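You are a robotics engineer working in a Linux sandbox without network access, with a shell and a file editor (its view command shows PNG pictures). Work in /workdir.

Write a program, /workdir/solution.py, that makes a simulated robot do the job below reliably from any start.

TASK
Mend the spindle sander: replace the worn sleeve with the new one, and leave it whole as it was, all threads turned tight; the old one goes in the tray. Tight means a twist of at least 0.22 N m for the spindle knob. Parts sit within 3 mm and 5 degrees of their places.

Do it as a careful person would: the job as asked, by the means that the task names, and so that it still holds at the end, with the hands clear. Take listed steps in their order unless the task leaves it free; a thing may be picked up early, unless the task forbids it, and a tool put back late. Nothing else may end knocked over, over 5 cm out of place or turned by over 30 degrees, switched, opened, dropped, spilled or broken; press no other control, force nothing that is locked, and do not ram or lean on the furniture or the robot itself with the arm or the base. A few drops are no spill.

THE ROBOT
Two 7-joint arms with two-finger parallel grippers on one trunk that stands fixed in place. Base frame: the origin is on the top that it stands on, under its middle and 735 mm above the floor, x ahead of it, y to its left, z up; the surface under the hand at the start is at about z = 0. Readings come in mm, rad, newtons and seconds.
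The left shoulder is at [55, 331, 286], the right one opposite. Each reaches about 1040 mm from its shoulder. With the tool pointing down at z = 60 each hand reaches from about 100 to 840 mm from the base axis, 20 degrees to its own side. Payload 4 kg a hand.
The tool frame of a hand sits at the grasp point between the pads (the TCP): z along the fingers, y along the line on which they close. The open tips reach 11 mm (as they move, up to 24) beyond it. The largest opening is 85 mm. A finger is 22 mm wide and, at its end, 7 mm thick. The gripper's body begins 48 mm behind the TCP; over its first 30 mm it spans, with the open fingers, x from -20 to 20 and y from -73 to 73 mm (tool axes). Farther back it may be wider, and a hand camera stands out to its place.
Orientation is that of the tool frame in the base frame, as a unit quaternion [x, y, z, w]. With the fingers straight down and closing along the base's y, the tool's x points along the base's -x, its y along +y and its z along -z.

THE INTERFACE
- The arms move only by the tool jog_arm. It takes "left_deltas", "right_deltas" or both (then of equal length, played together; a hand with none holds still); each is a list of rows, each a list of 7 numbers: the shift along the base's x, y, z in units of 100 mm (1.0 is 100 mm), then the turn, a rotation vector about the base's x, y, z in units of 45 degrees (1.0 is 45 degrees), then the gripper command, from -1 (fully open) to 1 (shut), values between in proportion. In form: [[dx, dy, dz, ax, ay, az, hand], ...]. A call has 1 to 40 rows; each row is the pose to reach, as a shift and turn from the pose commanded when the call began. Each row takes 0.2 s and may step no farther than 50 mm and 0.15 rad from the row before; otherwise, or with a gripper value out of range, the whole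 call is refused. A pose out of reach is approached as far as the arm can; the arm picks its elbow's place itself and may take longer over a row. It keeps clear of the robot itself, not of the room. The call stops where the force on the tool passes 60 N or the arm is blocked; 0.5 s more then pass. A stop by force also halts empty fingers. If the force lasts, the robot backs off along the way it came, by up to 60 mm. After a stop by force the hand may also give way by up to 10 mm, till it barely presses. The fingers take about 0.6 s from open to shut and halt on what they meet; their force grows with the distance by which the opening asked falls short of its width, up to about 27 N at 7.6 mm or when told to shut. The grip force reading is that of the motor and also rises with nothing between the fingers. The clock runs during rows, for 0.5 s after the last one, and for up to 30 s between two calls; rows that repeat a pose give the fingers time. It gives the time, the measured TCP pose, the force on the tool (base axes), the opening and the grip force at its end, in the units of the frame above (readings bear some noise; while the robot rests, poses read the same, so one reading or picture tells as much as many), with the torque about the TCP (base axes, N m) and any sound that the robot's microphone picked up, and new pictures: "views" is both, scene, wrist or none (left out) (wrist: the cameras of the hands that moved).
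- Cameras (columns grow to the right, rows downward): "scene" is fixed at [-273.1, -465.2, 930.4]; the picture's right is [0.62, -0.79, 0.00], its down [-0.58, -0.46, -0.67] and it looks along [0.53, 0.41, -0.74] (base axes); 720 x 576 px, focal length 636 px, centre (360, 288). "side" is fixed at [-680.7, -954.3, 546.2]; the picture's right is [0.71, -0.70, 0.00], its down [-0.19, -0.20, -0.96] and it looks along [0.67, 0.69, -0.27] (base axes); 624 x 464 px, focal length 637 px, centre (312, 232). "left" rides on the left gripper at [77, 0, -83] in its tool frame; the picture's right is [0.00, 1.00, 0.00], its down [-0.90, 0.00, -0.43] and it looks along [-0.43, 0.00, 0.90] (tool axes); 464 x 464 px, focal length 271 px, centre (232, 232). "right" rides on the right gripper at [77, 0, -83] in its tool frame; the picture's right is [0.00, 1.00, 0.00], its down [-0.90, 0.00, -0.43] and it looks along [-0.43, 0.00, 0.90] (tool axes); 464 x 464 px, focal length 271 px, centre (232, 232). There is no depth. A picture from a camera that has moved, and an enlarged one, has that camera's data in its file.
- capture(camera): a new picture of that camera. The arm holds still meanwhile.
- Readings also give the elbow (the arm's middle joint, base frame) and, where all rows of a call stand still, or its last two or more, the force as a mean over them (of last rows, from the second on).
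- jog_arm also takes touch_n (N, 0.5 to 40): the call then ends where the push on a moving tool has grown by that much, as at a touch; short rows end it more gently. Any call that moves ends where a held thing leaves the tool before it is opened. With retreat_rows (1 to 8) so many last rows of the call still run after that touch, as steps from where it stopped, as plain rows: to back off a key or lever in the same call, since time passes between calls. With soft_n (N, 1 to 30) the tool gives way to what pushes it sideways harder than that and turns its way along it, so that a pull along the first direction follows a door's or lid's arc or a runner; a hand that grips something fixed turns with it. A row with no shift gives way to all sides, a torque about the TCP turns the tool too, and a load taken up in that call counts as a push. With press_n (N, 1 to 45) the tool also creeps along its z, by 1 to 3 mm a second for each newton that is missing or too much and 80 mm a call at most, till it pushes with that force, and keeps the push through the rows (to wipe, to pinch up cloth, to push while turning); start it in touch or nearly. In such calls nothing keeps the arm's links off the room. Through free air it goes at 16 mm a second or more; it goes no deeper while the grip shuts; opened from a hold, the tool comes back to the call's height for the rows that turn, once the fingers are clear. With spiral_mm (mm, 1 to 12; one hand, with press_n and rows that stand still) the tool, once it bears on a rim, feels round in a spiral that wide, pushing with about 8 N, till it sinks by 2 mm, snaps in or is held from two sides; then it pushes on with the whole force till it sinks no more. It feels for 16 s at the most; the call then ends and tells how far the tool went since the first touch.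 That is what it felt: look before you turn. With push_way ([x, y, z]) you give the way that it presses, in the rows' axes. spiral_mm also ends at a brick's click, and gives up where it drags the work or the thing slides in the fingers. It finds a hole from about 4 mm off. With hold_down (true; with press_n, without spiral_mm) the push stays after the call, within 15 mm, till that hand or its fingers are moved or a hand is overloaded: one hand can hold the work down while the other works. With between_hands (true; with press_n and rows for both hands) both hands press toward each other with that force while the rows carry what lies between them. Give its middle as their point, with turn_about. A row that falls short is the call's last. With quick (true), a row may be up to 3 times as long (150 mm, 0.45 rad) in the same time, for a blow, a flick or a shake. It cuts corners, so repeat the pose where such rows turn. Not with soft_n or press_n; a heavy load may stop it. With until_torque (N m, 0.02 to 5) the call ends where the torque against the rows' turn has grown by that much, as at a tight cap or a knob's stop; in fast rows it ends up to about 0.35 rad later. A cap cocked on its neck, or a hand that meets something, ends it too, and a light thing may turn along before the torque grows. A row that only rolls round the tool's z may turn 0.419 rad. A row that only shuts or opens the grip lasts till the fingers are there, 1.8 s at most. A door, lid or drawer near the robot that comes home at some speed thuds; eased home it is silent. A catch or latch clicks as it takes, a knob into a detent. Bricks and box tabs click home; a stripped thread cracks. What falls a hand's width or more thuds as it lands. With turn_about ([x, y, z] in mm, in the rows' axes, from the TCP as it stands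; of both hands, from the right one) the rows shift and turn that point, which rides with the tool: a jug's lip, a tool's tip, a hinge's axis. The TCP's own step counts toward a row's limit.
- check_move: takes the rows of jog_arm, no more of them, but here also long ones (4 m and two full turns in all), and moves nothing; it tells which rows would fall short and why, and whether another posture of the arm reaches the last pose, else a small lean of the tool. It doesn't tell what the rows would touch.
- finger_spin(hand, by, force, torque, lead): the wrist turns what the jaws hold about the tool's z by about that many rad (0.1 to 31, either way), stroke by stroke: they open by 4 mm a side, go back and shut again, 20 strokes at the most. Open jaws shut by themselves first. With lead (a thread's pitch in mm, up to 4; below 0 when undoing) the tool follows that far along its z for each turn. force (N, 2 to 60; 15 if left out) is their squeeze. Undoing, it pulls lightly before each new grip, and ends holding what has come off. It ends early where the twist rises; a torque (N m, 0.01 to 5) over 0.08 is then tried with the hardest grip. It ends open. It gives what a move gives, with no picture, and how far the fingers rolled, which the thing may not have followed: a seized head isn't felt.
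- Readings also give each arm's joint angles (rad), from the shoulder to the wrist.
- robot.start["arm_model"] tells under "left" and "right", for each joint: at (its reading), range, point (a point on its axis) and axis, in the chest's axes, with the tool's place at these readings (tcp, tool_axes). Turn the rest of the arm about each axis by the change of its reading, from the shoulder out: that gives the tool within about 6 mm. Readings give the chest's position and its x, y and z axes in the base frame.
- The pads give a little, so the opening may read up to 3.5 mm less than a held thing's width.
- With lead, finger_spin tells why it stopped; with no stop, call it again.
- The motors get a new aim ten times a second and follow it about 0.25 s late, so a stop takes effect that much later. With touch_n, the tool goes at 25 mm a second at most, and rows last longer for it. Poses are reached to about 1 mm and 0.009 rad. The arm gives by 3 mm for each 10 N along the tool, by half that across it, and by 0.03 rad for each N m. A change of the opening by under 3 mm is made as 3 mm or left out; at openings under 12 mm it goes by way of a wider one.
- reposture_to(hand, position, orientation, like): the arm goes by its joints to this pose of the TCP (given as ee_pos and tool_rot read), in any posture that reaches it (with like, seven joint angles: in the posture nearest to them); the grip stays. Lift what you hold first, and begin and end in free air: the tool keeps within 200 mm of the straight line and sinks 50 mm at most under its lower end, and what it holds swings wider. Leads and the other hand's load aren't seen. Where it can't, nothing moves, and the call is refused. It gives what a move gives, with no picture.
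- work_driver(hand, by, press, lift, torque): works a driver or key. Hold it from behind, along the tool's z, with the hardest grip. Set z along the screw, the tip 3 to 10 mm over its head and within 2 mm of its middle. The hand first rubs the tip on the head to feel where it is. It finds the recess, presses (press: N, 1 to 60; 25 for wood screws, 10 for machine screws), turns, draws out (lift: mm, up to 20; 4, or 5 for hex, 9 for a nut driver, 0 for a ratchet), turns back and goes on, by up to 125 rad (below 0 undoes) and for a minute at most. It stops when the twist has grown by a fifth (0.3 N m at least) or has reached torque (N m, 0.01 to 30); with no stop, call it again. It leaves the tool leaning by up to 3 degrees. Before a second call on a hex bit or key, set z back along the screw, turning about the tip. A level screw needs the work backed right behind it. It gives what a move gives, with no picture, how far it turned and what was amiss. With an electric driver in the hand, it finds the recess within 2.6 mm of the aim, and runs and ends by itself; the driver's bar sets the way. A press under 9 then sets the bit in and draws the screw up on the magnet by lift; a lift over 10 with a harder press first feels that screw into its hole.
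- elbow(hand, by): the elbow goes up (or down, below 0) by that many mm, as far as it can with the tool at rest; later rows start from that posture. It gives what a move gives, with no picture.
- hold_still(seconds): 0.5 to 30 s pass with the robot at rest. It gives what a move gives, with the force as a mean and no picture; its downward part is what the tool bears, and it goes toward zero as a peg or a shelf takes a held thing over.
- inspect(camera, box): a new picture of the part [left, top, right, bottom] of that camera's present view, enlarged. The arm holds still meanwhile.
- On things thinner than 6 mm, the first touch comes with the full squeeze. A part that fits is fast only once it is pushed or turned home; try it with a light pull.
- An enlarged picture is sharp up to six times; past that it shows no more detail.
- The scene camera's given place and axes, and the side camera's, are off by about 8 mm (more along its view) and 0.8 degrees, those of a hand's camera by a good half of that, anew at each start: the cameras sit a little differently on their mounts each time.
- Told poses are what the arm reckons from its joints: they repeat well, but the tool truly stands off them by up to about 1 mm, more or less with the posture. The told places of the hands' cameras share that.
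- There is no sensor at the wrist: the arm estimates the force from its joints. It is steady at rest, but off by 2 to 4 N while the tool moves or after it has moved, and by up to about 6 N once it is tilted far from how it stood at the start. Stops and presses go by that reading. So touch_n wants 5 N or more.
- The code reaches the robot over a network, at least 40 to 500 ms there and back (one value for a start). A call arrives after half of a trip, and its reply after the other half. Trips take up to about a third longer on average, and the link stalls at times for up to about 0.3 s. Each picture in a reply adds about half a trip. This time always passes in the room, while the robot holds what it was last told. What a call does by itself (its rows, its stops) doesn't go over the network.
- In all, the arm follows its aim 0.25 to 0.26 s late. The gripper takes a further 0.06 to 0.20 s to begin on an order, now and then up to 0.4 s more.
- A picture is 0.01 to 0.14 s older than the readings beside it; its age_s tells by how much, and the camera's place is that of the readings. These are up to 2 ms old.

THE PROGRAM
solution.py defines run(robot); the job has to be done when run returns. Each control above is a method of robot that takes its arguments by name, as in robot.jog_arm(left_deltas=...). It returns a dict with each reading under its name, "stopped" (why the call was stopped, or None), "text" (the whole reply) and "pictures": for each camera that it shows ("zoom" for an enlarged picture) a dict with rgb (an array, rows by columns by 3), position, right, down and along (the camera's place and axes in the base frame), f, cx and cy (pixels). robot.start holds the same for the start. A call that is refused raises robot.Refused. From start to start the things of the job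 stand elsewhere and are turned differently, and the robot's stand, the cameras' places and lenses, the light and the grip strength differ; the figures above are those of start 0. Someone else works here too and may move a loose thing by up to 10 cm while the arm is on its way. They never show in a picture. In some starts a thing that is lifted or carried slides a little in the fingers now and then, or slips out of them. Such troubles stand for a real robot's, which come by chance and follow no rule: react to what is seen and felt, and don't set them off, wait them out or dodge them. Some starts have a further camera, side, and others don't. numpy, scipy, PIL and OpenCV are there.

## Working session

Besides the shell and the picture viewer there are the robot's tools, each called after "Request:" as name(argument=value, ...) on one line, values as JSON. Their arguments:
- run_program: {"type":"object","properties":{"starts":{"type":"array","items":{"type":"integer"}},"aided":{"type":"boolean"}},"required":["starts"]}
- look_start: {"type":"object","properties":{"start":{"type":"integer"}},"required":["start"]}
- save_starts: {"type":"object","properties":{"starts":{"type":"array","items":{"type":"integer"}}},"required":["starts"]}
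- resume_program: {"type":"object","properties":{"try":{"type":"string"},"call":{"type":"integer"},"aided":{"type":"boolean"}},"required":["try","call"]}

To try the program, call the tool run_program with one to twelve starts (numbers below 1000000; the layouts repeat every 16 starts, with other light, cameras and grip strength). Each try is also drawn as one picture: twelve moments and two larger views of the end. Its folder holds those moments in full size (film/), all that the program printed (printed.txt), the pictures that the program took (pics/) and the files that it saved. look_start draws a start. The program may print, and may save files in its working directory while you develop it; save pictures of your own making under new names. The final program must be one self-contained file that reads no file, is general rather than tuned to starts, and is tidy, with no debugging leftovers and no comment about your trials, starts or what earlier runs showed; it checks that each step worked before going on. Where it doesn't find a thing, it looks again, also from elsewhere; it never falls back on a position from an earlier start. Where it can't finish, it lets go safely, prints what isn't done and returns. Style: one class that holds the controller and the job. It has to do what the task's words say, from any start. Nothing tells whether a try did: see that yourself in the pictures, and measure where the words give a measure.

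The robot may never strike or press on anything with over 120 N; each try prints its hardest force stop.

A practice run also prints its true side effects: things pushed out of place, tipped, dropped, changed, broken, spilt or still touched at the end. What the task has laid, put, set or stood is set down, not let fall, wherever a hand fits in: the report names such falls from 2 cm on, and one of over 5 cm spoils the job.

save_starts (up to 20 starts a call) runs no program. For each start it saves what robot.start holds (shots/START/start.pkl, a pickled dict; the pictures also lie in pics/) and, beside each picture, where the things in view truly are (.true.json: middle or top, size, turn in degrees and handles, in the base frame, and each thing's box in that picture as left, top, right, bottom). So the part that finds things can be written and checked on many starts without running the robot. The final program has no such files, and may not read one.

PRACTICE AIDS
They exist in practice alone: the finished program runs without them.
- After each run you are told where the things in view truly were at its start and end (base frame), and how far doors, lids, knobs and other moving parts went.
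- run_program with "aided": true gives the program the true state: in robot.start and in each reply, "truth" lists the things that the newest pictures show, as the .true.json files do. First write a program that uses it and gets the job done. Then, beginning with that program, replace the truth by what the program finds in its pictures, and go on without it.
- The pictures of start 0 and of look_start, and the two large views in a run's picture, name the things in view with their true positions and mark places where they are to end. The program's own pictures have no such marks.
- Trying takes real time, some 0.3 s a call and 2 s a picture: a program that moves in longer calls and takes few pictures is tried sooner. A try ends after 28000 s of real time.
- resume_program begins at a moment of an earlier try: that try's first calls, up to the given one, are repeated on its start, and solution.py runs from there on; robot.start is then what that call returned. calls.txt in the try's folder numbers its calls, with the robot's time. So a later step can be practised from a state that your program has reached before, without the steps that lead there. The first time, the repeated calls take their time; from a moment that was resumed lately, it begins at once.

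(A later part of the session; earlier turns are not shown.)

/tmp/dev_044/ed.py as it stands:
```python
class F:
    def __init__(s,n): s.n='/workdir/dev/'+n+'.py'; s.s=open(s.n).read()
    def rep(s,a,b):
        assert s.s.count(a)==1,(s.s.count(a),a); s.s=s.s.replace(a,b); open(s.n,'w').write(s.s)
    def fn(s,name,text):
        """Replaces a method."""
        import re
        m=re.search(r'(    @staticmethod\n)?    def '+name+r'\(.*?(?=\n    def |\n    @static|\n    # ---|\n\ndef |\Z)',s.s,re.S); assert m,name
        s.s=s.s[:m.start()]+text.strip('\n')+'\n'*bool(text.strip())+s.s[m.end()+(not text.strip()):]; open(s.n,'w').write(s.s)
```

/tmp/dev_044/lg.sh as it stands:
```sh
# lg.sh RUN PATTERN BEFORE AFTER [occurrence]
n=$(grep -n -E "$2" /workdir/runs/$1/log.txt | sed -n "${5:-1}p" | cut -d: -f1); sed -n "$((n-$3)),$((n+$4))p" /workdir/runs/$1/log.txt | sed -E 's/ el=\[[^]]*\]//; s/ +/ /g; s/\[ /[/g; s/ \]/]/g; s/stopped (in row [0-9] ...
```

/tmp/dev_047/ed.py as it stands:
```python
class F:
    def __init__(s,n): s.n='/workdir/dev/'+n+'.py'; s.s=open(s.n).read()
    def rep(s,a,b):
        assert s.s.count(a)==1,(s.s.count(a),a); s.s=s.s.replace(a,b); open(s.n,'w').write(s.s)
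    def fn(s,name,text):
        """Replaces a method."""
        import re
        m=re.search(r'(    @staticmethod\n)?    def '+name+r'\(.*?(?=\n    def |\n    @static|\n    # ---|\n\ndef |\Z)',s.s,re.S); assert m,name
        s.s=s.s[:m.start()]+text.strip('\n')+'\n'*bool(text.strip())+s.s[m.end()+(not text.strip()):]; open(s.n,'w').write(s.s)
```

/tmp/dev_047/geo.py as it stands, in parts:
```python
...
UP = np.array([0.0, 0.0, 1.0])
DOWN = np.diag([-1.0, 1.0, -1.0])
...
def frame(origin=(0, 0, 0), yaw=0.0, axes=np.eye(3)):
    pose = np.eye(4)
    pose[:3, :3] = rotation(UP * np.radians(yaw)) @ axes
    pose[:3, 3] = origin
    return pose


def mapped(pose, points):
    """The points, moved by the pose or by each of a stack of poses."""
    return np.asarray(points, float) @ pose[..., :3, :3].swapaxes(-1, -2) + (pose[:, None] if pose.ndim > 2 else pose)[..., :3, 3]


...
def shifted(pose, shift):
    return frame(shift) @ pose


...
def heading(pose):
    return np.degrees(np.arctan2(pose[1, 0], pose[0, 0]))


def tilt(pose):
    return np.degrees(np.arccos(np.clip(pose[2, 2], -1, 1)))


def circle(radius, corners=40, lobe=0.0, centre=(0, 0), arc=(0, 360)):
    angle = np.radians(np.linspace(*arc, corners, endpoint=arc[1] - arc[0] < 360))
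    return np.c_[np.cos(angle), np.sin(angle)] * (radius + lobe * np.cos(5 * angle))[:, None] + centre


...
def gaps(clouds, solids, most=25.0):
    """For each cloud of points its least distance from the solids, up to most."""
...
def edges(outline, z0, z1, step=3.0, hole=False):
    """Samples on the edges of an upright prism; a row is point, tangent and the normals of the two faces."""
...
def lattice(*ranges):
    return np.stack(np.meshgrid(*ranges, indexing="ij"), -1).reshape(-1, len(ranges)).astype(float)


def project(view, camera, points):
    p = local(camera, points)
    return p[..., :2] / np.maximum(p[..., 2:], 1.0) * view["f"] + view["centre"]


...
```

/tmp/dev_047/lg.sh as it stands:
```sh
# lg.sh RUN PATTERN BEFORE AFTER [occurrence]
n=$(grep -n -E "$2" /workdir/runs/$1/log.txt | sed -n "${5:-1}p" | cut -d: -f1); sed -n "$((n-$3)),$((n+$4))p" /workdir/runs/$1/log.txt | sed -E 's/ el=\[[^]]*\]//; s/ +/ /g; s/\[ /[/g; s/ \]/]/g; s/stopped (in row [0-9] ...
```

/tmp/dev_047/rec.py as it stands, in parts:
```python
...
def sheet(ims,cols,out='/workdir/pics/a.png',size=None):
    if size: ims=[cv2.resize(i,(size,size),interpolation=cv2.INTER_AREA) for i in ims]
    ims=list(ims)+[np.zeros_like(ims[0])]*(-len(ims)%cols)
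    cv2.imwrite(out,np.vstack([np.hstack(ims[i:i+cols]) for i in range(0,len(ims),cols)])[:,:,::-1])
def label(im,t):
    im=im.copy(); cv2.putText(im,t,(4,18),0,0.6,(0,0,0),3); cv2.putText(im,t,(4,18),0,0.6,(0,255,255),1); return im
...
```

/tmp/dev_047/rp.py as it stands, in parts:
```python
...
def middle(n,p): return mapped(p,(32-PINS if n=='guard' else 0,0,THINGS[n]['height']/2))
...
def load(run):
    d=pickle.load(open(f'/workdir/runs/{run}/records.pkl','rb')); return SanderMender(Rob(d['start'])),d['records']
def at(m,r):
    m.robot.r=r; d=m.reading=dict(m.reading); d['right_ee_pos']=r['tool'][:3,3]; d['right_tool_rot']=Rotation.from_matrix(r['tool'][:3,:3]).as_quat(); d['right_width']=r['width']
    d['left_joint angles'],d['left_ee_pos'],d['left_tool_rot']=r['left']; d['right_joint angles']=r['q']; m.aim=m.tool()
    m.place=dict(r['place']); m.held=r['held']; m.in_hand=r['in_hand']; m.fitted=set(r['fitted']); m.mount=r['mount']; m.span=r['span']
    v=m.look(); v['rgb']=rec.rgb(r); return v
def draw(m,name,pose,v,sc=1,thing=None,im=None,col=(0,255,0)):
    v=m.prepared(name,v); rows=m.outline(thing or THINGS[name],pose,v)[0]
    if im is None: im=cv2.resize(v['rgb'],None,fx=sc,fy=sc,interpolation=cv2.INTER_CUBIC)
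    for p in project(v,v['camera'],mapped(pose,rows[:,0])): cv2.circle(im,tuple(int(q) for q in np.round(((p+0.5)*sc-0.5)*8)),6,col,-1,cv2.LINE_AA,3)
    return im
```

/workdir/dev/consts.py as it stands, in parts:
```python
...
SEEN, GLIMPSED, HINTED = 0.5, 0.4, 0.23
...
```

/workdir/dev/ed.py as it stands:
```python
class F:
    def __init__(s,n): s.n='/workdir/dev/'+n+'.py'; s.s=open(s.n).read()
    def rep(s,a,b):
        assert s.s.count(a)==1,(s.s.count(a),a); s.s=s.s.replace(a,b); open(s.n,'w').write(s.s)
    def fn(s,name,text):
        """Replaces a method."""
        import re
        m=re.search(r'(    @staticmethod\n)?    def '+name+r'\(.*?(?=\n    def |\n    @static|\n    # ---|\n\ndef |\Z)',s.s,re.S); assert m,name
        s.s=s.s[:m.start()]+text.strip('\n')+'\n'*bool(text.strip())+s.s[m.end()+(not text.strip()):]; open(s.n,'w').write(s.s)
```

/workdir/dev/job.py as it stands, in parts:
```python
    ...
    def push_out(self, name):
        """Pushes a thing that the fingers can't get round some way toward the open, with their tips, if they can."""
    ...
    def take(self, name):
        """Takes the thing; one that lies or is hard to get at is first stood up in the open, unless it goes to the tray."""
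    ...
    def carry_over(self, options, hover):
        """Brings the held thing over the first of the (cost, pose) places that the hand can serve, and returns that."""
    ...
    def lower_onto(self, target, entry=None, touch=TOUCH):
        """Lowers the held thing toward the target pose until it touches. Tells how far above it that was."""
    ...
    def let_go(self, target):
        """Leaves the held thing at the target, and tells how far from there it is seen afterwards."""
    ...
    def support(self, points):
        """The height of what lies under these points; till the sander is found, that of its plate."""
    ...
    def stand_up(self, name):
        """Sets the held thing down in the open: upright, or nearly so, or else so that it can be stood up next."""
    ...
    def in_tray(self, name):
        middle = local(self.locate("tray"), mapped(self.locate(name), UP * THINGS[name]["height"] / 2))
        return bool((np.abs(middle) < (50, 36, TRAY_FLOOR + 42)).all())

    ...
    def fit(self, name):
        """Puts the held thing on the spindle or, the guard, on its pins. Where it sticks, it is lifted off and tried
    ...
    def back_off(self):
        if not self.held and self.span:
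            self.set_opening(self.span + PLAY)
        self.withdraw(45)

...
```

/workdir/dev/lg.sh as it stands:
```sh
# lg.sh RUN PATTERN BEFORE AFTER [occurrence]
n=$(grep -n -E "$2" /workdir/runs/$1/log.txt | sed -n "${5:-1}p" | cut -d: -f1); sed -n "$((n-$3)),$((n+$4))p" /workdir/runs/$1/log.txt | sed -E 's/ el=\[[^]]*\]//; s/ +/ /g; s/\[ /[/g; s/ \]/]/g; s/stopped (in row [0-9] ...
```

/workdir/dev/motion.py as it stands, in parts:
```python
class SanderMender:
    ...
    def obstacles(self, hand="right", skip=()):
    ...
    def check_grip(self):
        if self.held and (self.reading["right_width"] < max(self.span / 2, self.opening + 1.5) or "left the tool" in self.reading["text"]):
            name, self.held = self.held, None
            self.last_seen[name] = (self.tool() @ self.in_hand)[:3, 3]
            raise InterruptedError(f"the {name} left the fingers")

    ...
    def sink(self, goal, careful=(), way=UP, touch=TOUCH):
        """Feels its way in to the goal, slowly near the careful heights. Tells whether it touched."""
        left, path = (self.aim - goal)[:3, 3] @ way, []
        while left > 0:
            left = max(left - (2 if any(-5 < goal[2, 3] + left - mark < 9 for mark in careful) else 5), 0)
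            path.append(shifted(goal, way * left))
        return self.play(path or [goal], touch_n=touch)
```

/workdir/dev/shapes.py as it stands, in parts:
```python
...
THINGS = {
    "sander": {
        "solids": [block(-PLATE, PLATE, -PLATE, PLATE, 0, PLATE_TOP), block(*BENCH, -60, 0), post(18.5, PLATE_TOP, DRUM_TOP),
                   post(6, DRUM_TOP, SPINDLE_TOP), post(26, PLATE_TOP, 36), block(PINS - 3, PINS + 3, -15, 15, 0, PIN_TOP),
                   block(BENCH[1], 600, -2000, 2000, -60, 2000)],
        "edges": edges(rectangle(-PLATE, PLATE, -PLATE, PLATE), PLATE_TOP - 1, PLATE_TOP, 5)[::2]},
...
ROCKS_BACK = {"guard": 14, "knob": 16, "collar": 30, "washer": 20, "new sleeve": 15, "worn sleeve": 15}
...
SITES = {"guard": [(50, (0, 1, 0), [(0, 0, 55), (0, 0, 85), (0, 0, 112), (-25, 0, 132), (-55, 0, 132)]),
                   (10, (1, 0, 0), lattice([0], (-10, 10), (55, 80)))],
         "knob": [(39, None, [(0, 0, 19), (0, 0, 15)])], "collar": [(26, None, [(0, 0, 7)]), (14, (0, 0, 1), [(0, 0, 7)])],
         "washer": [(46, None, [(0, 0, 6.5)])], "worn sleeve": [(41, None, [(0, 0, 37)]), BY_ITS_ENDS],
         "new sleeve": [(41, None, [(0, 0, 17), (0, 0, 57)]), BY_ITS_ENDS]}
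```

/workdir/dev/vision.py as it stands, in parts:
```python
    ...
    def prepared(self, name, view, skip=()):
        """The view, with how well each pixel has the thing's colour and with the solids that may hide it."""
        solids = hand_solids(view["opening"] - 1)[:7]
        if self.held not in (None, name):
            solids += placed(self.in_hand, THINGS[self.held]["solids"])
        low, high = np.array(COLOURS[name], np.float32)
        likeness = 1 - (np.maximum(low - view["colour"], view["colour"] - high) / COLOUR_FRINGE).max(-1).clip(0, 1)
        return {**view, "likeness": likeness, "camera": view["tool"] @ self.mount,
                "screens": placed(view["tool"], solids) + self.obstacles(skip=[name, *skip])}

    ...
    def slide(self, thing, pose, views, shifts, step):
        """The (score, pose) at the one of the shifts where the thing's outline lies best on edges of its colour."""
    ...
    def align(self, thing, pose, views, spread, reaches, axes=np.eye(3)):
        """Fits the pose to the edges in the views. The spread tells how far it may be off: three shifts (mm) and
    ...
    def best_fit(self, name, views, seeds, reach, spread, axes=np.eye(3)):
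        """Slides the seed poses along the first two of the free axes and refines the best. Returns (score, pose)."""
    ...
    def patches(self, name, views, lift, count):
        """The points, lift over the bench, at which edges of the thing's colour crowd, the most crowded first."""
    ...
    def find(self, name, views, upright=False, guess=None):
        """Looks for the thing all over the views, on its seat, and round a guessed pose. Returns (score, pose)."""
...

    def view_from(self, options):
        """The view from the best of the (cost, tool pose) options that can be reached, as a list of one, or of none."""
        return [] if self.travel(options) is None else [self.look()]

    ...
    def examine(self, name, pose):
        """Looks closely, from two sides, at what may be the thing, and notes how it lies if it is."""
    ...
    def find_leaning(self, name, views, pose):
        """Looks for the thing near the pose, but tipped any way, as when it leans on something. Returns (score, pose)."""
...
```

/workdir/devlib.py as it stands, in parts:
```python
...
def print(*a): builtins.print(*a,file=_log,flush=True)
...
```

```bash
cd /workdir; sh dev/lg.sh 048_start67 "DROP worn" 2 42 | cut -c1-110; echo; sh dev/lg.sh 048_start71 "DROP worn" 2 22 | cut -c1-110; echo; sh dev/lg.sh 048_start70 "DROP new" 0 70 | grep -v "^ [0-9]* rep" | cut -c1-110 | head -30; cat runs/048_start67/printed.txt
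```

```text
 205 rep0 p=[242. 234.7 224.9] y=-137 l=26 F=[-2 0 -2] w=40.7 q7=-0.8 
 206 rep0 p=[269.1 341.4 224.4] y=-152 l=27 F=[-3 -1 -2] w=40.7 q7=-0.8 
 DROP worn sleeve [40.8 226.9 158.8]
 207 jog5 p=[268.8 347.1 225.9] y=-152 l=27 F=[-1 -1 -1] w=49.2 q7=-0.8 heard: thud
INTERRUPTED in put_in_tray dropped on purpose
BACK_OFF
 208 jog2 p=[268.9 347. 225.9] y=-152 l=27 F=[-1 -1 -1] w=60.3 q7=-0.8 
 209 jog4 p=[268.1 346.9 270.9] y=-152 l=27 F=[-1 0 -1] w=60.3 q7=-0.8 
TAKE worn sleeve
 find worn sleeve #49 0.64 [261.6 340.8 43.1] 0 err=[-0.4 -1.2 0.1] tilt 0/0
 211 rep0 p=[268.9 345.8 219.5] y=-136 l=13 F=[0 -1 0] w=60.3 q7=-0.5 
 212 rep0 p=[254.4 327.6 175.1] y=-120 l=0 F=[0 -1 0] w=60.3 q7=-0.2 
 find worn sleeve #50 0.65 [262.2 340.8 43.1] 0 err=[0.2 -1.2 0.1] tilt 0/0
 214 rep0 p=[269.8 327.5 174.8] y=-60 l=0 F=[-1 0 0] w=60.3 q7=0.8 
 find worn sleeve #51 0.60 [262.3 341.1 43.1] 0 err=[0.3 -0.9 0.1] tilt 0/0
 EXAMINE worn sleeve True 0.61 [262.3 341.1 43.1] 0 False err=[0.3 -0.9 0.1] tilt 0/0
 216 rep0 p=[225. 356. 145.] y=-128 l=9 F=[0 0 -1] w=60.3 q7=-0.3 
 217 rep0 p=[218.8 362.6 129.3] y=159 l=19 F=[-2 1 -2] w=60.3 q7=-1.4 
 218 rep0 p=[262.5 341.1 130.4] y=77 l=28 F=[-2 0 -2] w=60.3 q7=-2.6 
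 confirm worn sleeve #52 0.66 off=1.0 err=[-0.4 -0.3 0.1] tilt 0/0
 220 jog2 p=[261.6 341.4 130.2] y=77 l=28 F=[-2 0 -2] w=60.3 q7=-2.6 
 221 jog12 p=[261.4 341.9 74.8] y=78 l=28 F=[-2 0 -2] w=60.3 q7=-2.5 
 confirm worn sleeve #53 0.49 off=1.1 err=[0.1 0.7 0.1] tilt 0/0
 223 jog2 p=[261.4 341.8 74.9] y=78 l=28 F=[-2 0 -2] w=42.2 q7=-2.5 
 gauge worn sleeve #54 0.58 err=[0.6 0.8 0.1] tilt 0/0
 225 jog3 p=[261.7 342.3 100.1] y=78 l=28 F=[-3 -1 -1] w=42.2 q7=-2.5 
PUT_IN_TRAY worn sleeve
 gauge worn sleeve #55 0.67 err=[-0. 1.4 0.3] tilt 0/0
 227 rep0 p=[241.2 371.9 97.6] y=112 l=24 F=[-2 0 -2] w=42.2 q7=-2.0 
 228 rep0 p=[268.2 359.2 124.1] y=144 l=28 F=[-1 0 0] w=42.2 q7=-1.6 
 confirm tray #56 0.72 off=0.6 err=[-0.8 -0.7 -0.5] tilt 0/0
 gauge worn sleeve #57 0.66 err=[-1.7 0.7 -0.7] tilt 0/0
 231 jog2 p=[268.3 359.2 124.4] y=144 l=28 F=[-1 1 -1] w=42.2 q7=-1.6 
 232 jog20 p=[269.2 358.9 74.7] y=144 l=28 F=[-2 1 -2] w=42.2 q7=-1.5 : TOUCH
 short worn sleeve -0.2
 233 jog2 p=[269.2 358.9 74.6] y=144 l=28 F=[-2 1 -3] w=59.9 q7=-1.5 
 234 jog5 p=[269. 359. 129.8] y=144 l=28 F=[-1 1 -1] w=59.9 q7=-1.6 
 confirm worn sleeve #58 0.68 off=2.0 err=[-0.7 -0.3 0.1] tilt 0/0
RESULT worn sleeve ok 74
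TAKE new sleeve
 ROUTE 4 2.8s
 236 rep0 p=[213.6 306.8 159.9] y=172 l=26 F=[-2 0 -2] w=59.9 q7=-1.2 
 237 rep0 p=[134.3 224.1 179.3] y=-155 l=22 F=[-1 0 0] w=59.9 q7=-0.8 
 238 rep0 p=[109. 78.9 153.7] y=-169 l=11 F=[-1 0 0] w=59.9 q7=-1.2 
 239 rep0 p=[101.7 -82.1 130.2] y=179 l=0 F=[0 -1 0] w=59.9 q7=-1.6 

 179 rep0 p=[224. 191.6 200.7] y=-111 l=15 F=[-1 -2 2] w=40.4 q7=-0.1 
 180 rep0 p=[259. 285.7 145.2] y=-111 l=15 F=[0 -2 3] w=40.4 q7=-0.1 
 DROP worn sleeve [49.3 210.5 76.1]
 181 jog5 p=[262. 295. 137.6] y=-111 l=15 F=[0 -1 2] w=48.8 q7=-0.1 
INTERRUPTED in put_in_tray dropped on purpose
BACK_OFF
 182 jog2 p=[262. 295. 137.6] y=-111 l=15 F=[0 -1 2] w=60.0 q7=-0.1 
 183 jog4 p=[261.5 295.2 183.2] y=-111 l=15 F=[0 -4 2] w=60.0 q7=-0.1 
TAKE worn sleeve
 find worn sleeve #42 0.42 [238.9 331.8 27.2] 90 err=[-20.1 43.8 -15.8] tilt 90/0
 185 rep0 p=[231.5 318.8 142.8] y=-120 l=0 F=[0 -2 3] w=60.0 q7=-0.3 
 find worn sleeve #43 0.47 [233.4 321.2 27.2] 90 err=[-25.6 33.2 -15.8] tilt 90/0
 187 rep0 p=[240.9 308.3 143.3] y=-60 l=0 F=[-1 -1 1] w=60.0 q7=0.8 
 find worn sleeve #44 0.37 [227.3 317.8 27.2] 90 err=[-31.7 29.8 -15.8] tilt 90/0
 EXAMINE worn sleeve True 0.52 [227.7 317.9 29.1] 87 False err=[-31.3 29.9 -13.9] tilt 87/0
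 NOGOAL of 72
 NOGOAL of 26
 NOGOAL of 72
 NOGOAL of 26
PUSH_OUT worn sleeve
 NOGOAL of 200
TAKE guard
 189 rep0 p=[342.3 145.6 308.3] y=-56 l=6 F=[0 -2 2] w=60.0 q7=1.1 
 190 rep0 p=[357.6 -62.8 414.7] y=-54 l=11 F=[0 0 2] w=60.0 q7=1.3 
 191 rep0 p=[222.3 85.3 300.3] y=-28 l=6 F=[-1 -2 2] w=60.0 q7=1.4 

 DROP new sleeve [-7.6 -28.3 162.5]
 238 jog5 p=[178.7 114.8 230.4] y=-88 l=0 F=[0 0 -1] w=48.7 q7=0.3 
INTERRUPTED in fit dropped on purpose
BACK_OFF
 239 jog2 p=[178.7 114.8 230.4] y=-88 l=0 F=[0 0 -1] w=60.9 q7=0.3 
 240 jog4 p=[179.4 115. 275.5] y=-88 l=0 F=[0 -1 -1] w=60.9 q7=0.3 
TAKE new sleeve
 find new sleeve #62 0.75 [417.1 63.9 21.2] 90 err=[1.1 -0.1 0.2] tilt 90/90
 NOGOAL of 96
 find new sleeve #62 0.00 None None 
 EXAMINE new sleeve False 0.00
 242 jog1 p=[179.4 115. 276.] y=-88 l=0 F=[0 -1 0] w=60.9 q7=0.3 
 find new sleeve #63 0.71 [416.6 63.7 21.2] 90 err=[0.6 -0.3 0.2] tilt 90/90
 NOGOAL of 96
 find new sleeve #63 0.00 None None 
 EXAMINE new sleeve False 0.00
 find new sleeve #64 0.76 [416. 64.6 21.2] 90 err=[0. 0.6 0.2] tilt 90/90
 find new sleeve #65 0.23 [195.5 107.2 147.1] 0 err=[-220.5 43.2 126.1] tilt 0/90
 find new sleeve #66 0.28 [187.7 132.3 73.1] 0 err=[-228.3 68.3 52.1] tilt 0/90
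 find new sleeve #67 0.91 [417.5 64. 21.2] 90 err=[1.5 -0. 0.2] tilt 90/90
 find new sleeve #68 0.76 [416.4 64.9 21.2] 90 err=[0.4 0.9 0.2] tilt 90/90
 find new sleeve #69 0.89 [416.3 63.6 21.2] 90 err=[0.3 -0.4 0.2] tilt 90/90
 NOGOAL of 2
 NOGOAL of 2
 find new sleeve #70 0.83 [416.1 64.8 21.2] 90 err=[0.1 0.8 0.2] tilt 90/90
 find new sleeve #71 0.79 [416.8 64. 21.2] 90 err=[0.8 -0. 0.2] tilt 90/90
 NOGOAL of 2
 find new sleeve #72 0.75 [416.9 64.3 21.2] 90 err=[0.9 0.3 0.2] tilt 90/90
 find new sleeve #73 0.28 [186.9 131.2 73.1] 0 err=[-229.1 67.2 52.1] tilt 0/90
 find new sleeve #74 0.26 [186.9 132. 73.1] 0 err=[-229.1 68. 52.1] tilt 0/90
Stopped, because the knob didn't take the thread. Not done: put the knob on; put the guard on.
```

```bash
cd /workdir; grep -E "INTERRUPTED in (take|set_aside|fit|screw_on|put_in_tray|stand_up) the .* left the fingers" runs/*/log.txt | sed -E 's#runs/##; s#/log.txt:INTERRUPTED in##; s/ left the fingers//' | tr '\n' ';'; echo; ls runs | wc -l; cd dev; export OMP_NUM_THREADS=1 OPENBLAS_NUM_THREADS=1; python3 - <<'E'
from rp import *
m,R=load('048_start71')
ims=[at(m,R[i])['rgb'] for i in (42,43,44)]
m,R=load('048_start67')
k=[i for i,r in enumerate(R) if r['tag'].startswith('views') and i>100]; print(k)
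ims+=[at(m,R[i])['rgb'] for i in (k[0]+1,k[0]+2)]
m,R=load('048_start70')
ims+=[at(m,R[i])['rgb'] for i in (67,)]
rec.sheet(ims,3,size=440)
E
```

```text
018_start22 fit the collar;018_start25 set_aside the washer;018_start30 fit the guard;035_start44 fit the washer;042_start54 take the collar;043_start55 take the washer;046_start63 take the collar;048_start66 take the collar;048_start66 set_aside the washer;048_start67 fit the washer;048_start70 take the washer;048_start70 set_aside the washer;
109
[102]
```

View /workdir/pics/a.png

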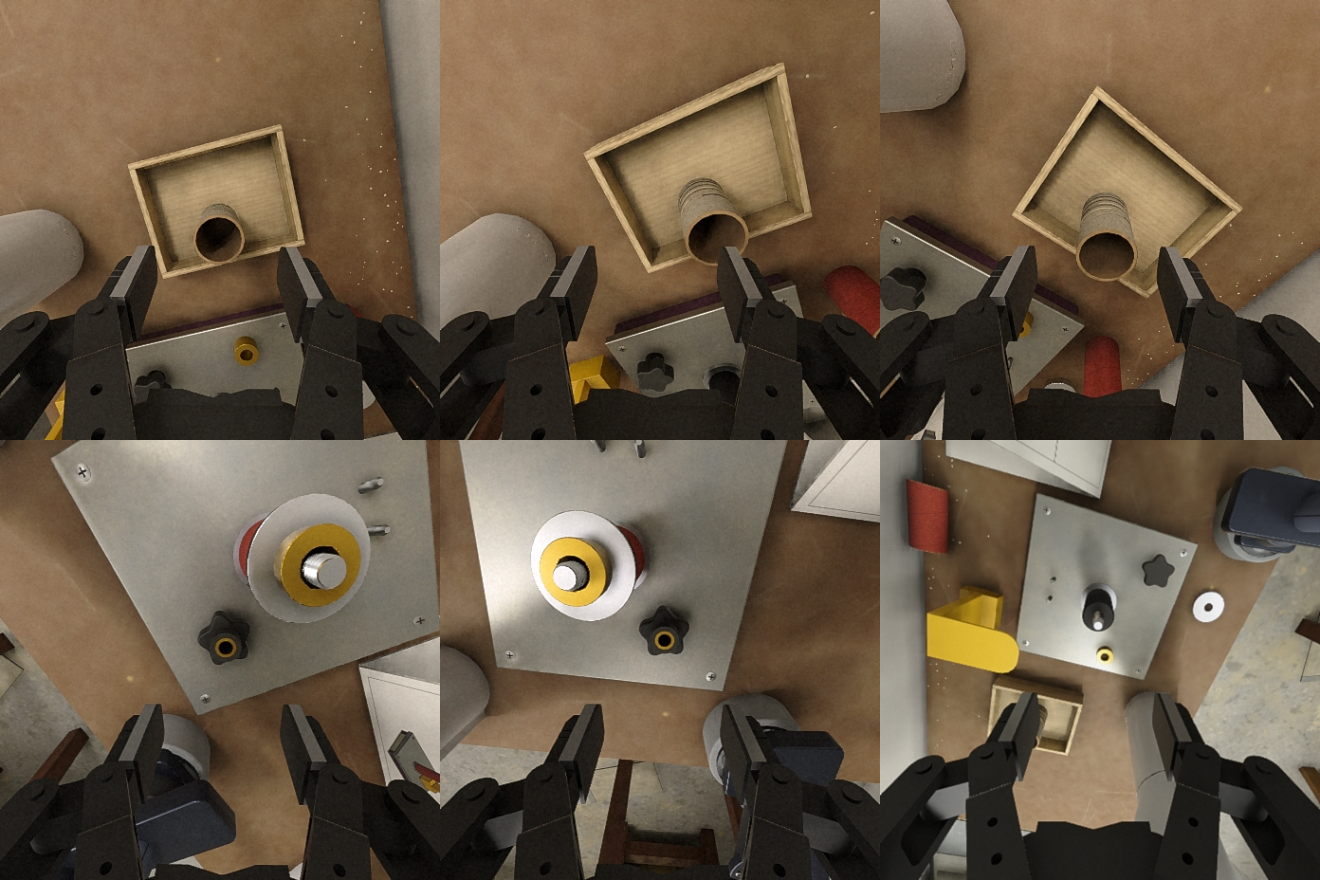

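```bash
cd /workdir/dev; export OMP_NUM_THREADS=1 OPENBLAS_NUM_THREADS=1; python3 - <<'E'
from rp import *
m,R=load('048_start71')
name='worn sleeve'
for idx in ((42,),(43,),(43,44)):
    vs=[at(m,R[i]) for i in idx]
    pv=[m.prepared(name,v) for v in vs]
    print(idx,m.patches(name,pv,30,30)[:,:2].tolist())
    print(m.best_fit(name,pv,[frame((259,288,6))],5,(9,9,0,0,0,0))[0], m.find(name,vs)[0])
ims=[(np.dstack([v['likeness']]*3)*255).astype(np.uint8) for v in pv]
c=pv[0]['colour']; print(c[205:215,270:280].mean((0,1)), c[150:160,260:270].mean((0,1)))
rec.sheet(ims,2,size=440)
E
```

```text
(42,) [[270.0, 322.0], [444.0, 214.0], [114.0, 334.0], [264.0, 172.0], [162.0, 496.0]]
0.5713256650375912 0.4162947516746357
(43,) [[264.0, 316.0], [114.0, 346.0], [204.0, 184.0]]
0.6071259782843199 0.4685433964296284
(43, 44) [[258.0, 316.0], [114.0, 346.0], [264.0, 172.0], [126.0, 190.0], [444.0, 346.0]]
0.6084415534728898 0.3815062616929273
[ 0.13 -0.23 -0.67] [ 0.16 -0.31 -0.5 ]
```

View /workdir/pics/a.png

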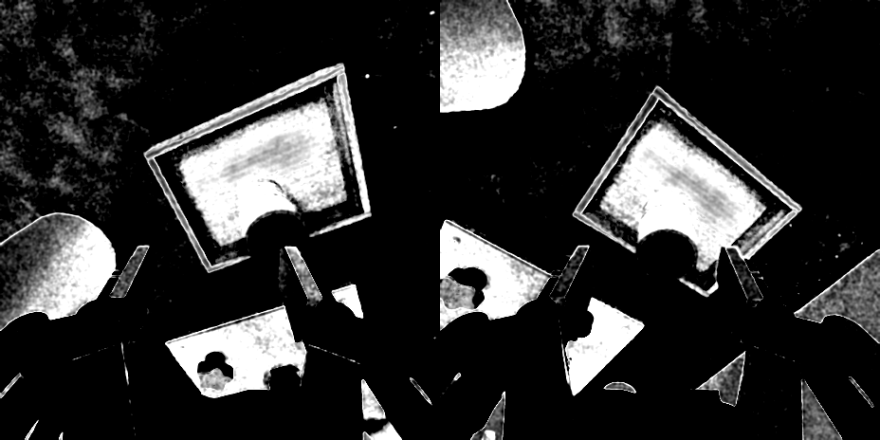

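```bash
cd /workdir/dev; export OMP_NUM_THREADS=1 OPENBLAS_NUM_THREADS=1; python3 - <<'E'
from ed import F
v=F('vision')
v.rep('''        return points[peaks[np.argsort(-crowd.ravel()[peaks])][:count]]
''','''        best = points[peaks[np.argsort(-crowd.ravel()[peaks])]]
        return np.vstack([best, *(point + np.c_[circle(2.5 * size, 6), np.zeros(6)] for point in best)])[:count]
''')
v.rep('''"""The points, lift over the bench, at which edges of the thing's colour crowd, the most crowded first."""''',
      '''"""The points, lift over the bench, at which edges of the thing's colour crowd most, and then points round those."""''')
v.rep('''        solids = self.obstacles(skip=[name, *THINGS.keys() - {"leaflet", "tray"}])
''','''        solids = self.obstacles(skip=[name, "sander"])
''')
v.rep('''            if gaps(mapped(pose, thing["edges"][:, 0])[None], solids)[0] > -12:
''','''            points = mapped(pose, thing["edges"][:, 0])
            sunk = name in SITES and name != self.held and np.quantile(self.support(points) - points[:, 2], 0.95) > 4
            if not sunk and gaps(points[None], solids)[0] > -12:
''')
v.rep("(0, 50, 110, 180), (15, 70)):","(0, 50, 110, 180), (15, 70, -50)):")
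v.rep("options.append(((height + back) / 5 + 150 * screened, pose))","options.append((height / 5 + abs(back - 15) / 5 + 25 * (back < 0) + 150 * screened, pose))")
v.rep('''                if self.examine(name, pose):''','''                if self.examine(name, pose, view):''')
v.rep('''    def examine(self, name, pose):
        """Looks closely, from two sides, at what may be the thing, and notes how it lies if it is."""''','''    def examine(self, name, pose, glimpse):
        """Looks closely, from two sides, at what may be the thing in the glimpse, and notes how it lies if it is."""''')
v.rep('''views[0]["tool"] if views else None))
''','''views[0]["tool"] if views else None)) or [glimpse]
''')
v.rep('''        if name != "tray" and len(views) == 2:
''','''        if name != "tray":
''')
s=F('spy'); s.rep("def examine(s, name, p):\n        r = super().examine(name, p);","def examine(s, name, p, g):\n        r = super().examine(name, p, g);")
j=F('job')
j.fn('move','''
    def move(self, name, put):
        """Takes the thing and puts it somewhere, beginning anew when that goes amiss. A thing that is still held after
        two such tries is set down and looked at afresh."""
        self.visited = []
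        for attempt in range(8):
            try:
                if self.held and attempt % 2 == 0:
                    self.stand_up(self.held)
                    self.forget(name)
                if name == "worn sleeve" and not self.held and self.in_tray(name):
                    return None
                self.take(name)
                return put(name)
            except (InterruptedError, self.robot.Refused) as error:
                trouble = error
            with contextlib.suppress(InterruptedError):
                self.back_off()
        raise RuntimeError(trouble)
''')
j.rep('''        if name not in self.fitted and not self.push_out(name) and name != "guard":
            self.move("guard", self.set_aside)
''','''        if name not in self.fitted and not self.push_out(name):
            guard = self.place.get("guard") if name != "guard" else None
            if guard is not None and np.linalg.norm((guard - pose)[:2, 3]) < 180:
                self.move("guard", self.set_aside)
            self.forget(name)
''')
v.fn('forget','''
    def forget(self, name):
        if name in self.place:
            self.last_seen[name] = self.place.pop(name)[:3, 3]
        self.fitted.discard(name)
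''')
j.fn('set_down','''
    def set_down(self, options):
        """Sets the held thing down by feel. Where that isn't as high as was thought, the thing's pose is in doubt."""
        name, target = self.held, self.carry_over(options, 25)
        short = self.lower_onto(target)
        if short < -5:
            self.sink(shifted(self.aim, -20 * UP))
        if short > 5:
            raise InterruptedError(f"the {name} met something on its way down")
        if tilt(target) < ROCKS_BACK[name] + 1:
            target = frame((*target[:2, 3], self.support(target[None, :3, 3])[0]), heading(target))
        self.let_go(target)
        if short < -5:
            self.forget(name)
''')
E
cat > l2.py <<'E'
"""Replays every recorded close look: l2.py RUN..."""
from rp import *
import glob
for run in sys.argv[1:]:
    try: m,R=load(run)
    except Exception as e: print(run,'skip',e); continue
    for i in range(1,len(R)-1):
        if not(R[i]['tag'].startswith('view_from') and R[i+1]['tag'].startswith('view_from') and not R[i-1]['tag'].startswith('view_from')) or 'tray' not in R[i]['place']: continue
        miss=[n for n in SITES if n not in R[i]['place'] and n!=R[i]['held']]
        if len(miss)!=1: continue
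        name=miss[0]; t=R[i+1]['truth'].get(name) or R[i]['truth'].get(name)
        if not t: continue
        t0=time.time(); g=at(m,R[i-1]); sc0,p=m.find(name,[g]); vs=[at(m,R[k]) for k in (i,i+1)]
        if p is None: continue
        q=list(vs); m.view_from=lambda o:[q.pop(0)]; ok=m.examine(name,p,g); P=m.place.get(name)
        e=middle(name,P)-t['centre'] if ok else None; dt=abs(tilt(P)-t['tilt']) if ok else 0
        if ok and not THINGS[name]['period']: dt=min(dt,abs(180-tilt(P)-t['tilt']))
        bad=not ok or np.linalg.norm(e)>3.5 or dt>6
        print('BAD' if bad else 'ok ',run,i,name,round(sc0,2),ok and (e.round(),round(tilt(P)),t['tilt']),round(time.time()-t0),flush=True)
E
(python3 l2.py $(cd ../runs; ls -d 048_* 043_*) > /tmp/a.txt 2>&1 & python3 l2.py $(cd ../runs; ls -d 046_* 045_* 042_* 2>/dev/null) > /tmp/b.txt 2>&1; wait); cat /tmp/a.txt /tmp/b.txt | grep -c "^ok"; cat /tmp/a.txt /tmp/b.txt | grep -v "^ok" | cut -c1-150
```

```text
Still running in the background as job /tmp/bash_jobs.1000/3fa9eaa0652c (pid 12736).
```

```bash
cat /tmp/bash_jobs.1000/3fa9eaa0652c/stdout /tmp/bash_jobs.1000/3fa9eaa0652c/stderr; cat /tmp/a.txt /tmp/b.txt | awk '{print $NF}' | sort -n | tail -3
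```

```text
149
BAD 043_start55 155 collar 0.53 False 4
BAD 043_start55 162 collar 0.47 False 3
BAD 043_start58 50 worn sleeve 0.49 (array([-36.,   5., -11.]), 87, 0) 7
BAD 048_start66 83 new sleeve 0.72 False 4
BAD 048_start67 50 worn sleeve 0.57 (array([ 61.,  14., -15.]), 90, 0) 8
BAD 048_start67 103 knob 0.68 False 22
BAD 048_start68 103 knob 0.56 (array([ 5.,  1., -2.]), 29, 180) 16
BAD 048_start69 109 knob 0.08 False 15
BAD 048_start71 43 worn sleeve 0.55 (array([-29.,  50., -19.]), 87, 0) 6
BAD 042_start50 25 knob 0.68 False 18
BAD 042_start50 29 knob 0.48 False 18
BAD 042_start50 109 new sleeve 0.68 False 2
BAD 042_start54 12 guard 0.18 False 25
BAD 042_start54 73 washer 0.34 False 2
BAD 042_start54 130 washer 0.31 False 3
BAD 045_start62 8 new sleeve 0.32 False 2
BAD 046_start62 8 new sleeve 0.32 (array([-16.,   6., -16.]), 90, 0) 3
BAD 046_start62 70 worn sleeve 0.53 (array([ -6., -53.,  -9.]), 86, 64) 9
BAD 046_start63 8 new sleeve 0.18 False 3
BAD 046_start63 22 knob 0.68 (array([ 7.,  0., -1.]), 20, 180) 16
BAD 046_start63 125 collar 0.79 (array([ 0., -2., -2.]), 11, 180) 3
BAD 046_start64 58 worn sleeve 0.6 (array([ -3.,  36., -17.]), 90, 55) 7
BAD 046_start64 78 washer 0.38 False 2
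44
47
48
```

```bash
cd /workdir/dev; export OMP_NUM_THREADS=1 OPENBLAS_NUM_THREADS=1; cat > l3.py <<'E'
from rp import *
cases=[c.split(':') for c in sys.argv[1:]]; ims=[]
for run,i in cases:
    i=int(i); m,R=load(run); name=[n for n in SITES if n not in R[i]['place'] and n!=R[i]['held']][0]; t=R[i+1]['truth'].get(name) or R[i]['truth'].get(name)
    vs=[at(m,R[k]) for k in (i,i+1)]; f=lambda r:(round(r[0],2),)+(() if r[1] is None else ((middle(name,r[1])-t['centre']).round().tolist(),round(tilt(r[1]))))
    a1=m.find(name,vs[:1]); a=m.find(name,vs); b=m.find_leaning(name,vs,a[1]); c=m.find_leaning(name,vs,b[1]) if b[1] is not None else b
    print(run,i,name,t['centre'],t['tilt'],'one',f(a1),'flat',f(a),'lean',f(b),f(c),flush=True)
    for v in vs[:1+(len(cases)<7)]:
        px=project(v,v['tool']@m.mount,np.array(t['centre'])); im=draw(m,name,a[1],v,sc=2)
        h=int(THINGS[name]['size']*2.2)+30; im=cv2.getRectSubPix(im,(2*h,2*h),tuple(map(float,px*2)))
        ims.append(rec.label(cv2.resize(im,(300,300)),f'{run[:3]}/{run[9:]}:{i}'))
rec.sheet(ims,4)
E
python3 l3.py 048_start67:103 048_start68:103 046_start63:22 042_start50:25 042_start50:29 043_start55:155 043_start55:162 048_start66:83 042_start50:109 046_start62:8 046_start63:8 046_start63:125 046_start64:78 042_start54:73 042_start54:130 042_start54:12
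```

```text
048_start67 103 knob [131.0, 96.0, 45.0] 180 one (np.float64(0.56), [3.0, -1.0, 3.0], 55) flat (np.float64(0.45), [3.0, -2.0, 3.0], 55) lean (np.float64(0.54), [4.0, -3.0, 0.0], 43) (np.float64(0.52), [3.0, -3.0, -2.0], 42)
048_start68 103 knob [127.0, 77.0, 45.0] 180 one (np.float64(0.5), [6.0, -1.0, 0.0], 0) flat (np.float64(0.43), [4.0, -2.0, 0.0], 0) lean (np.float64(0.53), [0.0, -4.0, -2.0], 29) (np.float64(0.59), [-1.0, -3.0, -5.0], 26)
046_start63 22 knob [92.0, 141.0, 45.0] 180 one (np.float64(0.43), [2.0, 5.0, 0.0], 0) flat (np.float64(0.43), [4.0, 3.0, 0.0], 0) lean (np.float64(0.51), [-2.0, 5.0, -1.0], 32) (np.float64(0.52), [-2.0, 4.0, -4.0], 30)
042_start50 25 knob [119.0, 93.0, 45.0] 180 one (np.float64(0.48), [0.0, 6.0, 0.0], 0) flat (np.float64(0.4), [5.0, -2.0, 3.0], 54) lean (np.float64(0.52), [4.0, -1.0, -4.0], 30) (0.0,)
042_start50 29 knob [171.0, 65.0, 45.0] 180 one (np.float64(0.5), [5.0, 3.0, 0.0], 0) flat (np.float64(0.45), [5.0, 1.0, 3.0], 55) lean (np.float64(0.48), [5.0, 1.0, 3.0], 52) (np.float64(0.46), [5.0, 0.0, 0.0], 37)
043_start55 155 collar [212.0, 123.0, 39.0] 0 one (np.float64(0.46), [-23.0, 149.0, -20.0], 90) flat (np.float64(0.43), [121.0, 237.0, -20.0], 90) lean (np.float64(0.48), [104.0, 238.0, -23.0], 61) (np.float64(0.61), [99.0, 238.0, -23.0], 57)
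043_start55 162 collar [212.0, 123.0, 39.0] 0 one (np.float64(0.42), [124.0, 234.0, -20.0], 90) flat (np.float64(0.26), [127.0, 239.0, -26.0], 90) lean (np.float64(0.31), [124.0, 231.0, -20.0], 111) (np.float64(0.27), [124.0, 230.0, -19.0], 111)
048_start66 83 new sleeve [145.0, 13.0, 42.0] 31 one (np.float64(0.35), [1.0, -15.0, 11.0], 90) flat (np.float64(0.31), [18.0, -9.0, -21.0], 90) lean (np.float64(0.33), [17.0, -4.0, -1.0], 92) (np.float64(0.32), [17.0, -5.0, -1.0], 92)
042_start50 109 new sleeve [130.0, -37.0, 21.0] 90 one (np.float64(0.0), [26.0, 139.0, 52.0], 0) flat (np.float64(0.62), [-1.0, -1.0, 0.0], 90) lean (np.float64(0.61), [-1.0, -0.0, 0.0], 90) (np.float64(0.62), [-1.0, -0.0, 1.0], 90)
046_start62 8 new sleeve [41.0, -91.0, 37.0] 0 one (np.float64(0.77), [-15.0, 8.0, -16.0], 90) flat (np.float64(0.53), [0.0, 0.0, 0.0], 0) lean (np.float64(0.56), [-0.0, 1.0, 2.0], 1) (np.float64(0.55), [-0.0, 1.0, 2.0], 1)
046_start63 8 new sleeve [24.0, -105.0, 37.0] 0 one (np.float64(0.79), [-22.0, -6.0, -16.0], 90) flat (np.float64(0.5), [-16.0, 6.0, -16.0], 90) lean (np.float64(0.53), [-18.0, 1.0, -11.0], 90) (np.float64(0.55), [-18.0, 1.0, -10.0], 90)
046_start63 125 collar [239.0, 53.0, 39.0] 180 one (np.float64(0.79), [0.0, -0.0, 0.0], 0) flat (np.float64(0.74), [0.0, -0.0, 0.0], 0) lean (np.float64(0.83), [0.0, -2.0, -2.0], 10) (np.float64(0.83), [-0.0, -1.0, -2.0], 1)
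046_start64 78 washer [165.0, 77.0, 49.0] 145 one (np.float64(0.25), [40.0, -131.0, -13.0], 0) flat (np.float64(0.19), [54.0, -133.0, -13.0], 0) lean (np.float64(0.25), [40.0, -133.0, -5.0], 13) (np.float64(0.27), [39.0, -132.0, -7.0], 5)
042_start54 73 washer [379.0, -66.0, 7.0] 0 one (np.float64(0.45), [-194.0, 196.0, 29.0], 0) flat (np.float64(0.28), [-260.0, 137.0, 29.0], 0) lean (np.float64(0.6), [-267.0, 119.0, 45.0], 59) (np.float64(0.6), [-268.0, 119.0, 44.0], 59)
042_start54 130 washer [379.0, -66.0, 7.0] 0 one (np.float64(0.3), [-218.0, 179.0, 109.0], 0) flat (np.float64(0.27), [-324.0, -242.0, -3.0], 0) lean (np.float64(0.31), [-322.0, -238.0, -2.0], 5) (np.float64(0.32), [-325.0, -234.0, -1.0], 12)
042_start54 12 guard [258.0, 174.0, 38.0] 52 one (np.float64(0.16), [46.0, -6.0, 30.0], 0) flat (np.float64(0.13), [47.0, -6.0, 30.0], 0) lean (np.float64(0.36), [39.0, -1.0, 25.0], 12) (np.float64(0.38), [29.0, 1.0, 21.0], 12)
```

View /workdir/pics/a.png

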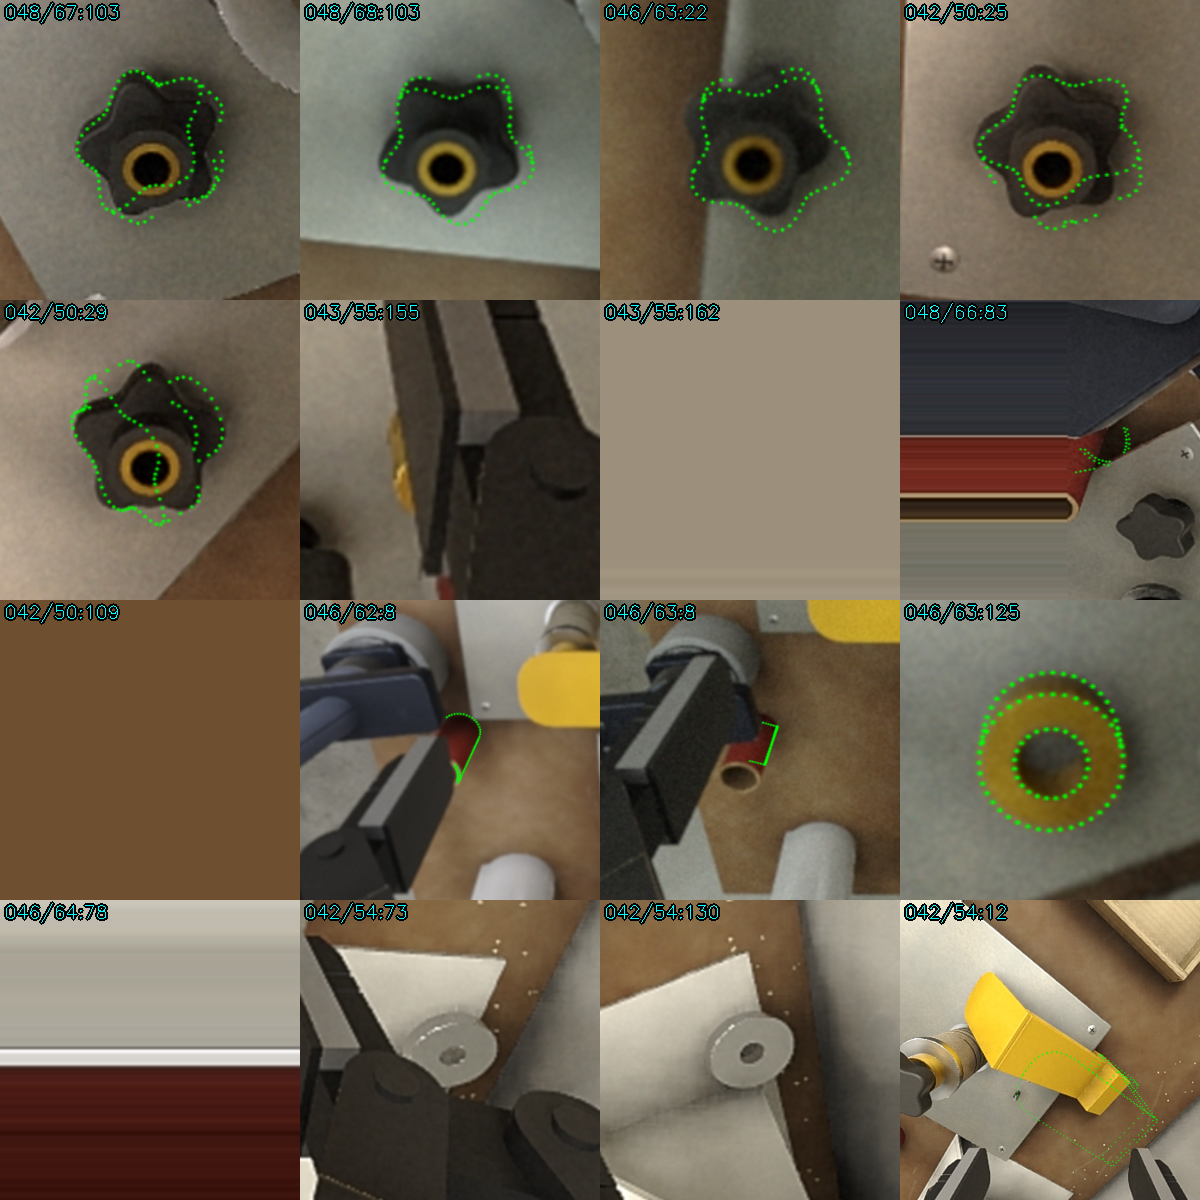

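```bash
cd /workdir/dev; export OMP_NUM_THREADS=1 OPENBLAS_NUM_THREADS=1; python3 - <<'E'
from ed import F
v=F('vision')
v.rep("sunk = name in SITES and name != self.held and np.quantile","sunk = spread[2] and name != self.held and np.quantile")
v.rep('''        if name != "tray":
            leaning''','''        if name != "tray" and score < PLAIN:
            leaning''')
F('consts').rep("SEEN, GLIMPSED, HINTED = 0.5, 0.4, 0.23","PLAIN, SEEN, GLIMPSED, HINTED = 0.65, 0.5, 0.4, 0.23")
E
cat > l4.py <<'E'
from rp import *
cases=[('048_start67',103),('048_start68',103),('046_start63',22),('042_start50',25),('042_start50',29)]
D=[]
for run,i in cases:
    m,R=load(run); t=R[i+1]['truth']['knob']; vs=[at(m,R[k]) for k in (i,i+1)]; D.append((m,vs,t))
hub=edges(circle(11,24),0,14); star=edges(circle(17.75,60,lobe=2.9),14.3,25.7)
for lab,e in [('old',[hub])]+[((a,b),[hub[hub[:,0,2]<13.9],edges(circle(a,24),0,0,hole=True)[1::2],edges(circle(b,24),0,0)[1::2]]) for a,b in ((7.3,5),(7.7,5.3),(8,5.6),(8.3,6))]:
    THINGS['knob']['edges']=np.vstack([star]+e); out=[]
    for m,vs,t in D:
        c=np.array(t['centre']); seeds=[frame(c+13*UP,y,DOWN) for y in range(0,72,12)]
        out.append(round(float(m.best_fit('knob',[m.prepared('knob',v) for v in vs],seeds,4,(9,9,0,0,0,9))[0]),2))
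    print(lab,out)
E
python3 l4.py
```

```text
old [0.66, 0.66, 0.62, 0.65, 0.64]
(7.3, 5) [0.72, 0.67, 0.64, 0.68, 0.68]
(7.7, 5.3) [0.67, 0.65, 0.62, 0.65, 0.65]
(8, 5.6) [0.65, 0.62, 0.6, 0.6, 0.58]
(8.3, 6) [0.58, 0.58, 0.54, 0.57, 0.56]
```

```bash
cd /workdir/dev; export OMP_NUM_THREADS=1 OPENBLAS_NUM_THREADS=1; sed -i 's/((7.3,5),(7.7,5.3),(8,5.6),(8.3,6))/((7.3,4.6),(7,5),(7,4.6),(6.7,4.3),(7.3,5.4))/' l4.py; python3 l4.py; python3 - <<'E'
from ed import F
v=F('vision')
v.fn('best_fit','''
    def best_fit(self, name, views, seeds, reach, spread, axes=np.eye(3)):
        """Slides the seed poses along the first two of the free axes, and refines the best of all and the best
        at each slant. Poses that run into other things don't count. Returns (score, pose)."""
        thing, fits, span = THINGS[name], [], np.linspace(-reach, reach, 13)
        shifts = lattice(span, span) @ axes.T[np.argsort(spread[:3])[1:]]
        tries = sorted((self.slide(thing, seed, views, shifts, reach / 6) for seed in seeds), key=lambda fit: -fit[0])
        slants = [round(tilt(pose) / 18) for _, pose in tries]
        chosen = [pose for rank, (_, pose) in enumerate(tries) if rank < 5 or slants[:rank].count(slants[rank]) < 2]
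        solids = self.obstacles(skip=[name, "sander"])
        for pose in chosen + seeds[:1]:
            pose, _, share = self.align(thing, pose, views, spread, (3 + reach // 6, 4, 3, 2), axes)
            points = mapped(pose, thing["edges"][:, 0])
            sunk = spread[2] and name != self.held and np.quantile(self.support(points) - points[:, 2], 0.95) > 4
            if not sunk and gaps(points[None], solids)[0] > -12:
                fits.append((np.sqrt(share * self.slide(thing, pose, views, np.zeros((1, 3)), 0)[0]), pose))
        return max(fits, key=lambda fit: fit[0], default=(0.0, None))
''')
E
grep -n "best_fit\|self.find(" *.py | grep -E "^(vision|job)"
```

```text
old [0.66, 0.66, 0.62, 0.65, 0.64]
(7.3, 4.6) [0.71, 0.71, 0.66, 0.68, 0.67]
(7, 5) [0.69, 0.63, 0.58, 0.66, 0.65]
(7, 4.6) [0.69, 0.66, 0.62, 0.67, 0.67]
(6.7, 4.3) [0.65, 0.63, 0.59, 0.59, 0.6]
(7.3, 5.4) [0.69, 0.63, 0.61, 0.64, 0.63]
vision.py:82:    def best_fit(self, name, views, seeds, reach, spread, axes=np.eye(3)):
vision.py:144:        return self.best_fit(name, views, seeds, 8 + 0.3 * thing["size"], (9, 9, 0, 0, 0, 9 * bool(thing["period"] or not upright)))
vision.py:173:            score, guard = self.find("guard", views, upright=True)
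vision.py:192:            score, pose = self.find(name, views, upright=True)
vision.py:204:        score, pose = self.best_fit("leaflet", [self.prepared("leaflet", view) for view in views], seeds, 44, (9, 9, 0, 0, 0, 3))
vision.py:219:            score, pose = self.find(name, [view], upright=name == "tray")
vision.py:236:            score, pose = self.find(name, views, name == "tray", pose)
vision.py:262:        return self.best_fit(name, [self.prepared(name, view) for view in views], seeds, 15, (6, 6, 5, 9, 9, 9))
vision.py:271:        score, seen = self.best_fit(name, [view], seeds, 9, spread)
vision.py:294:        kept = self.best_fit(name, views, [pose], 0, spread, tool[:3, :3])
vision.py:296:        slid = self.best_fit(name, views, seeds, 12, spread, tool[:3, :3])
```

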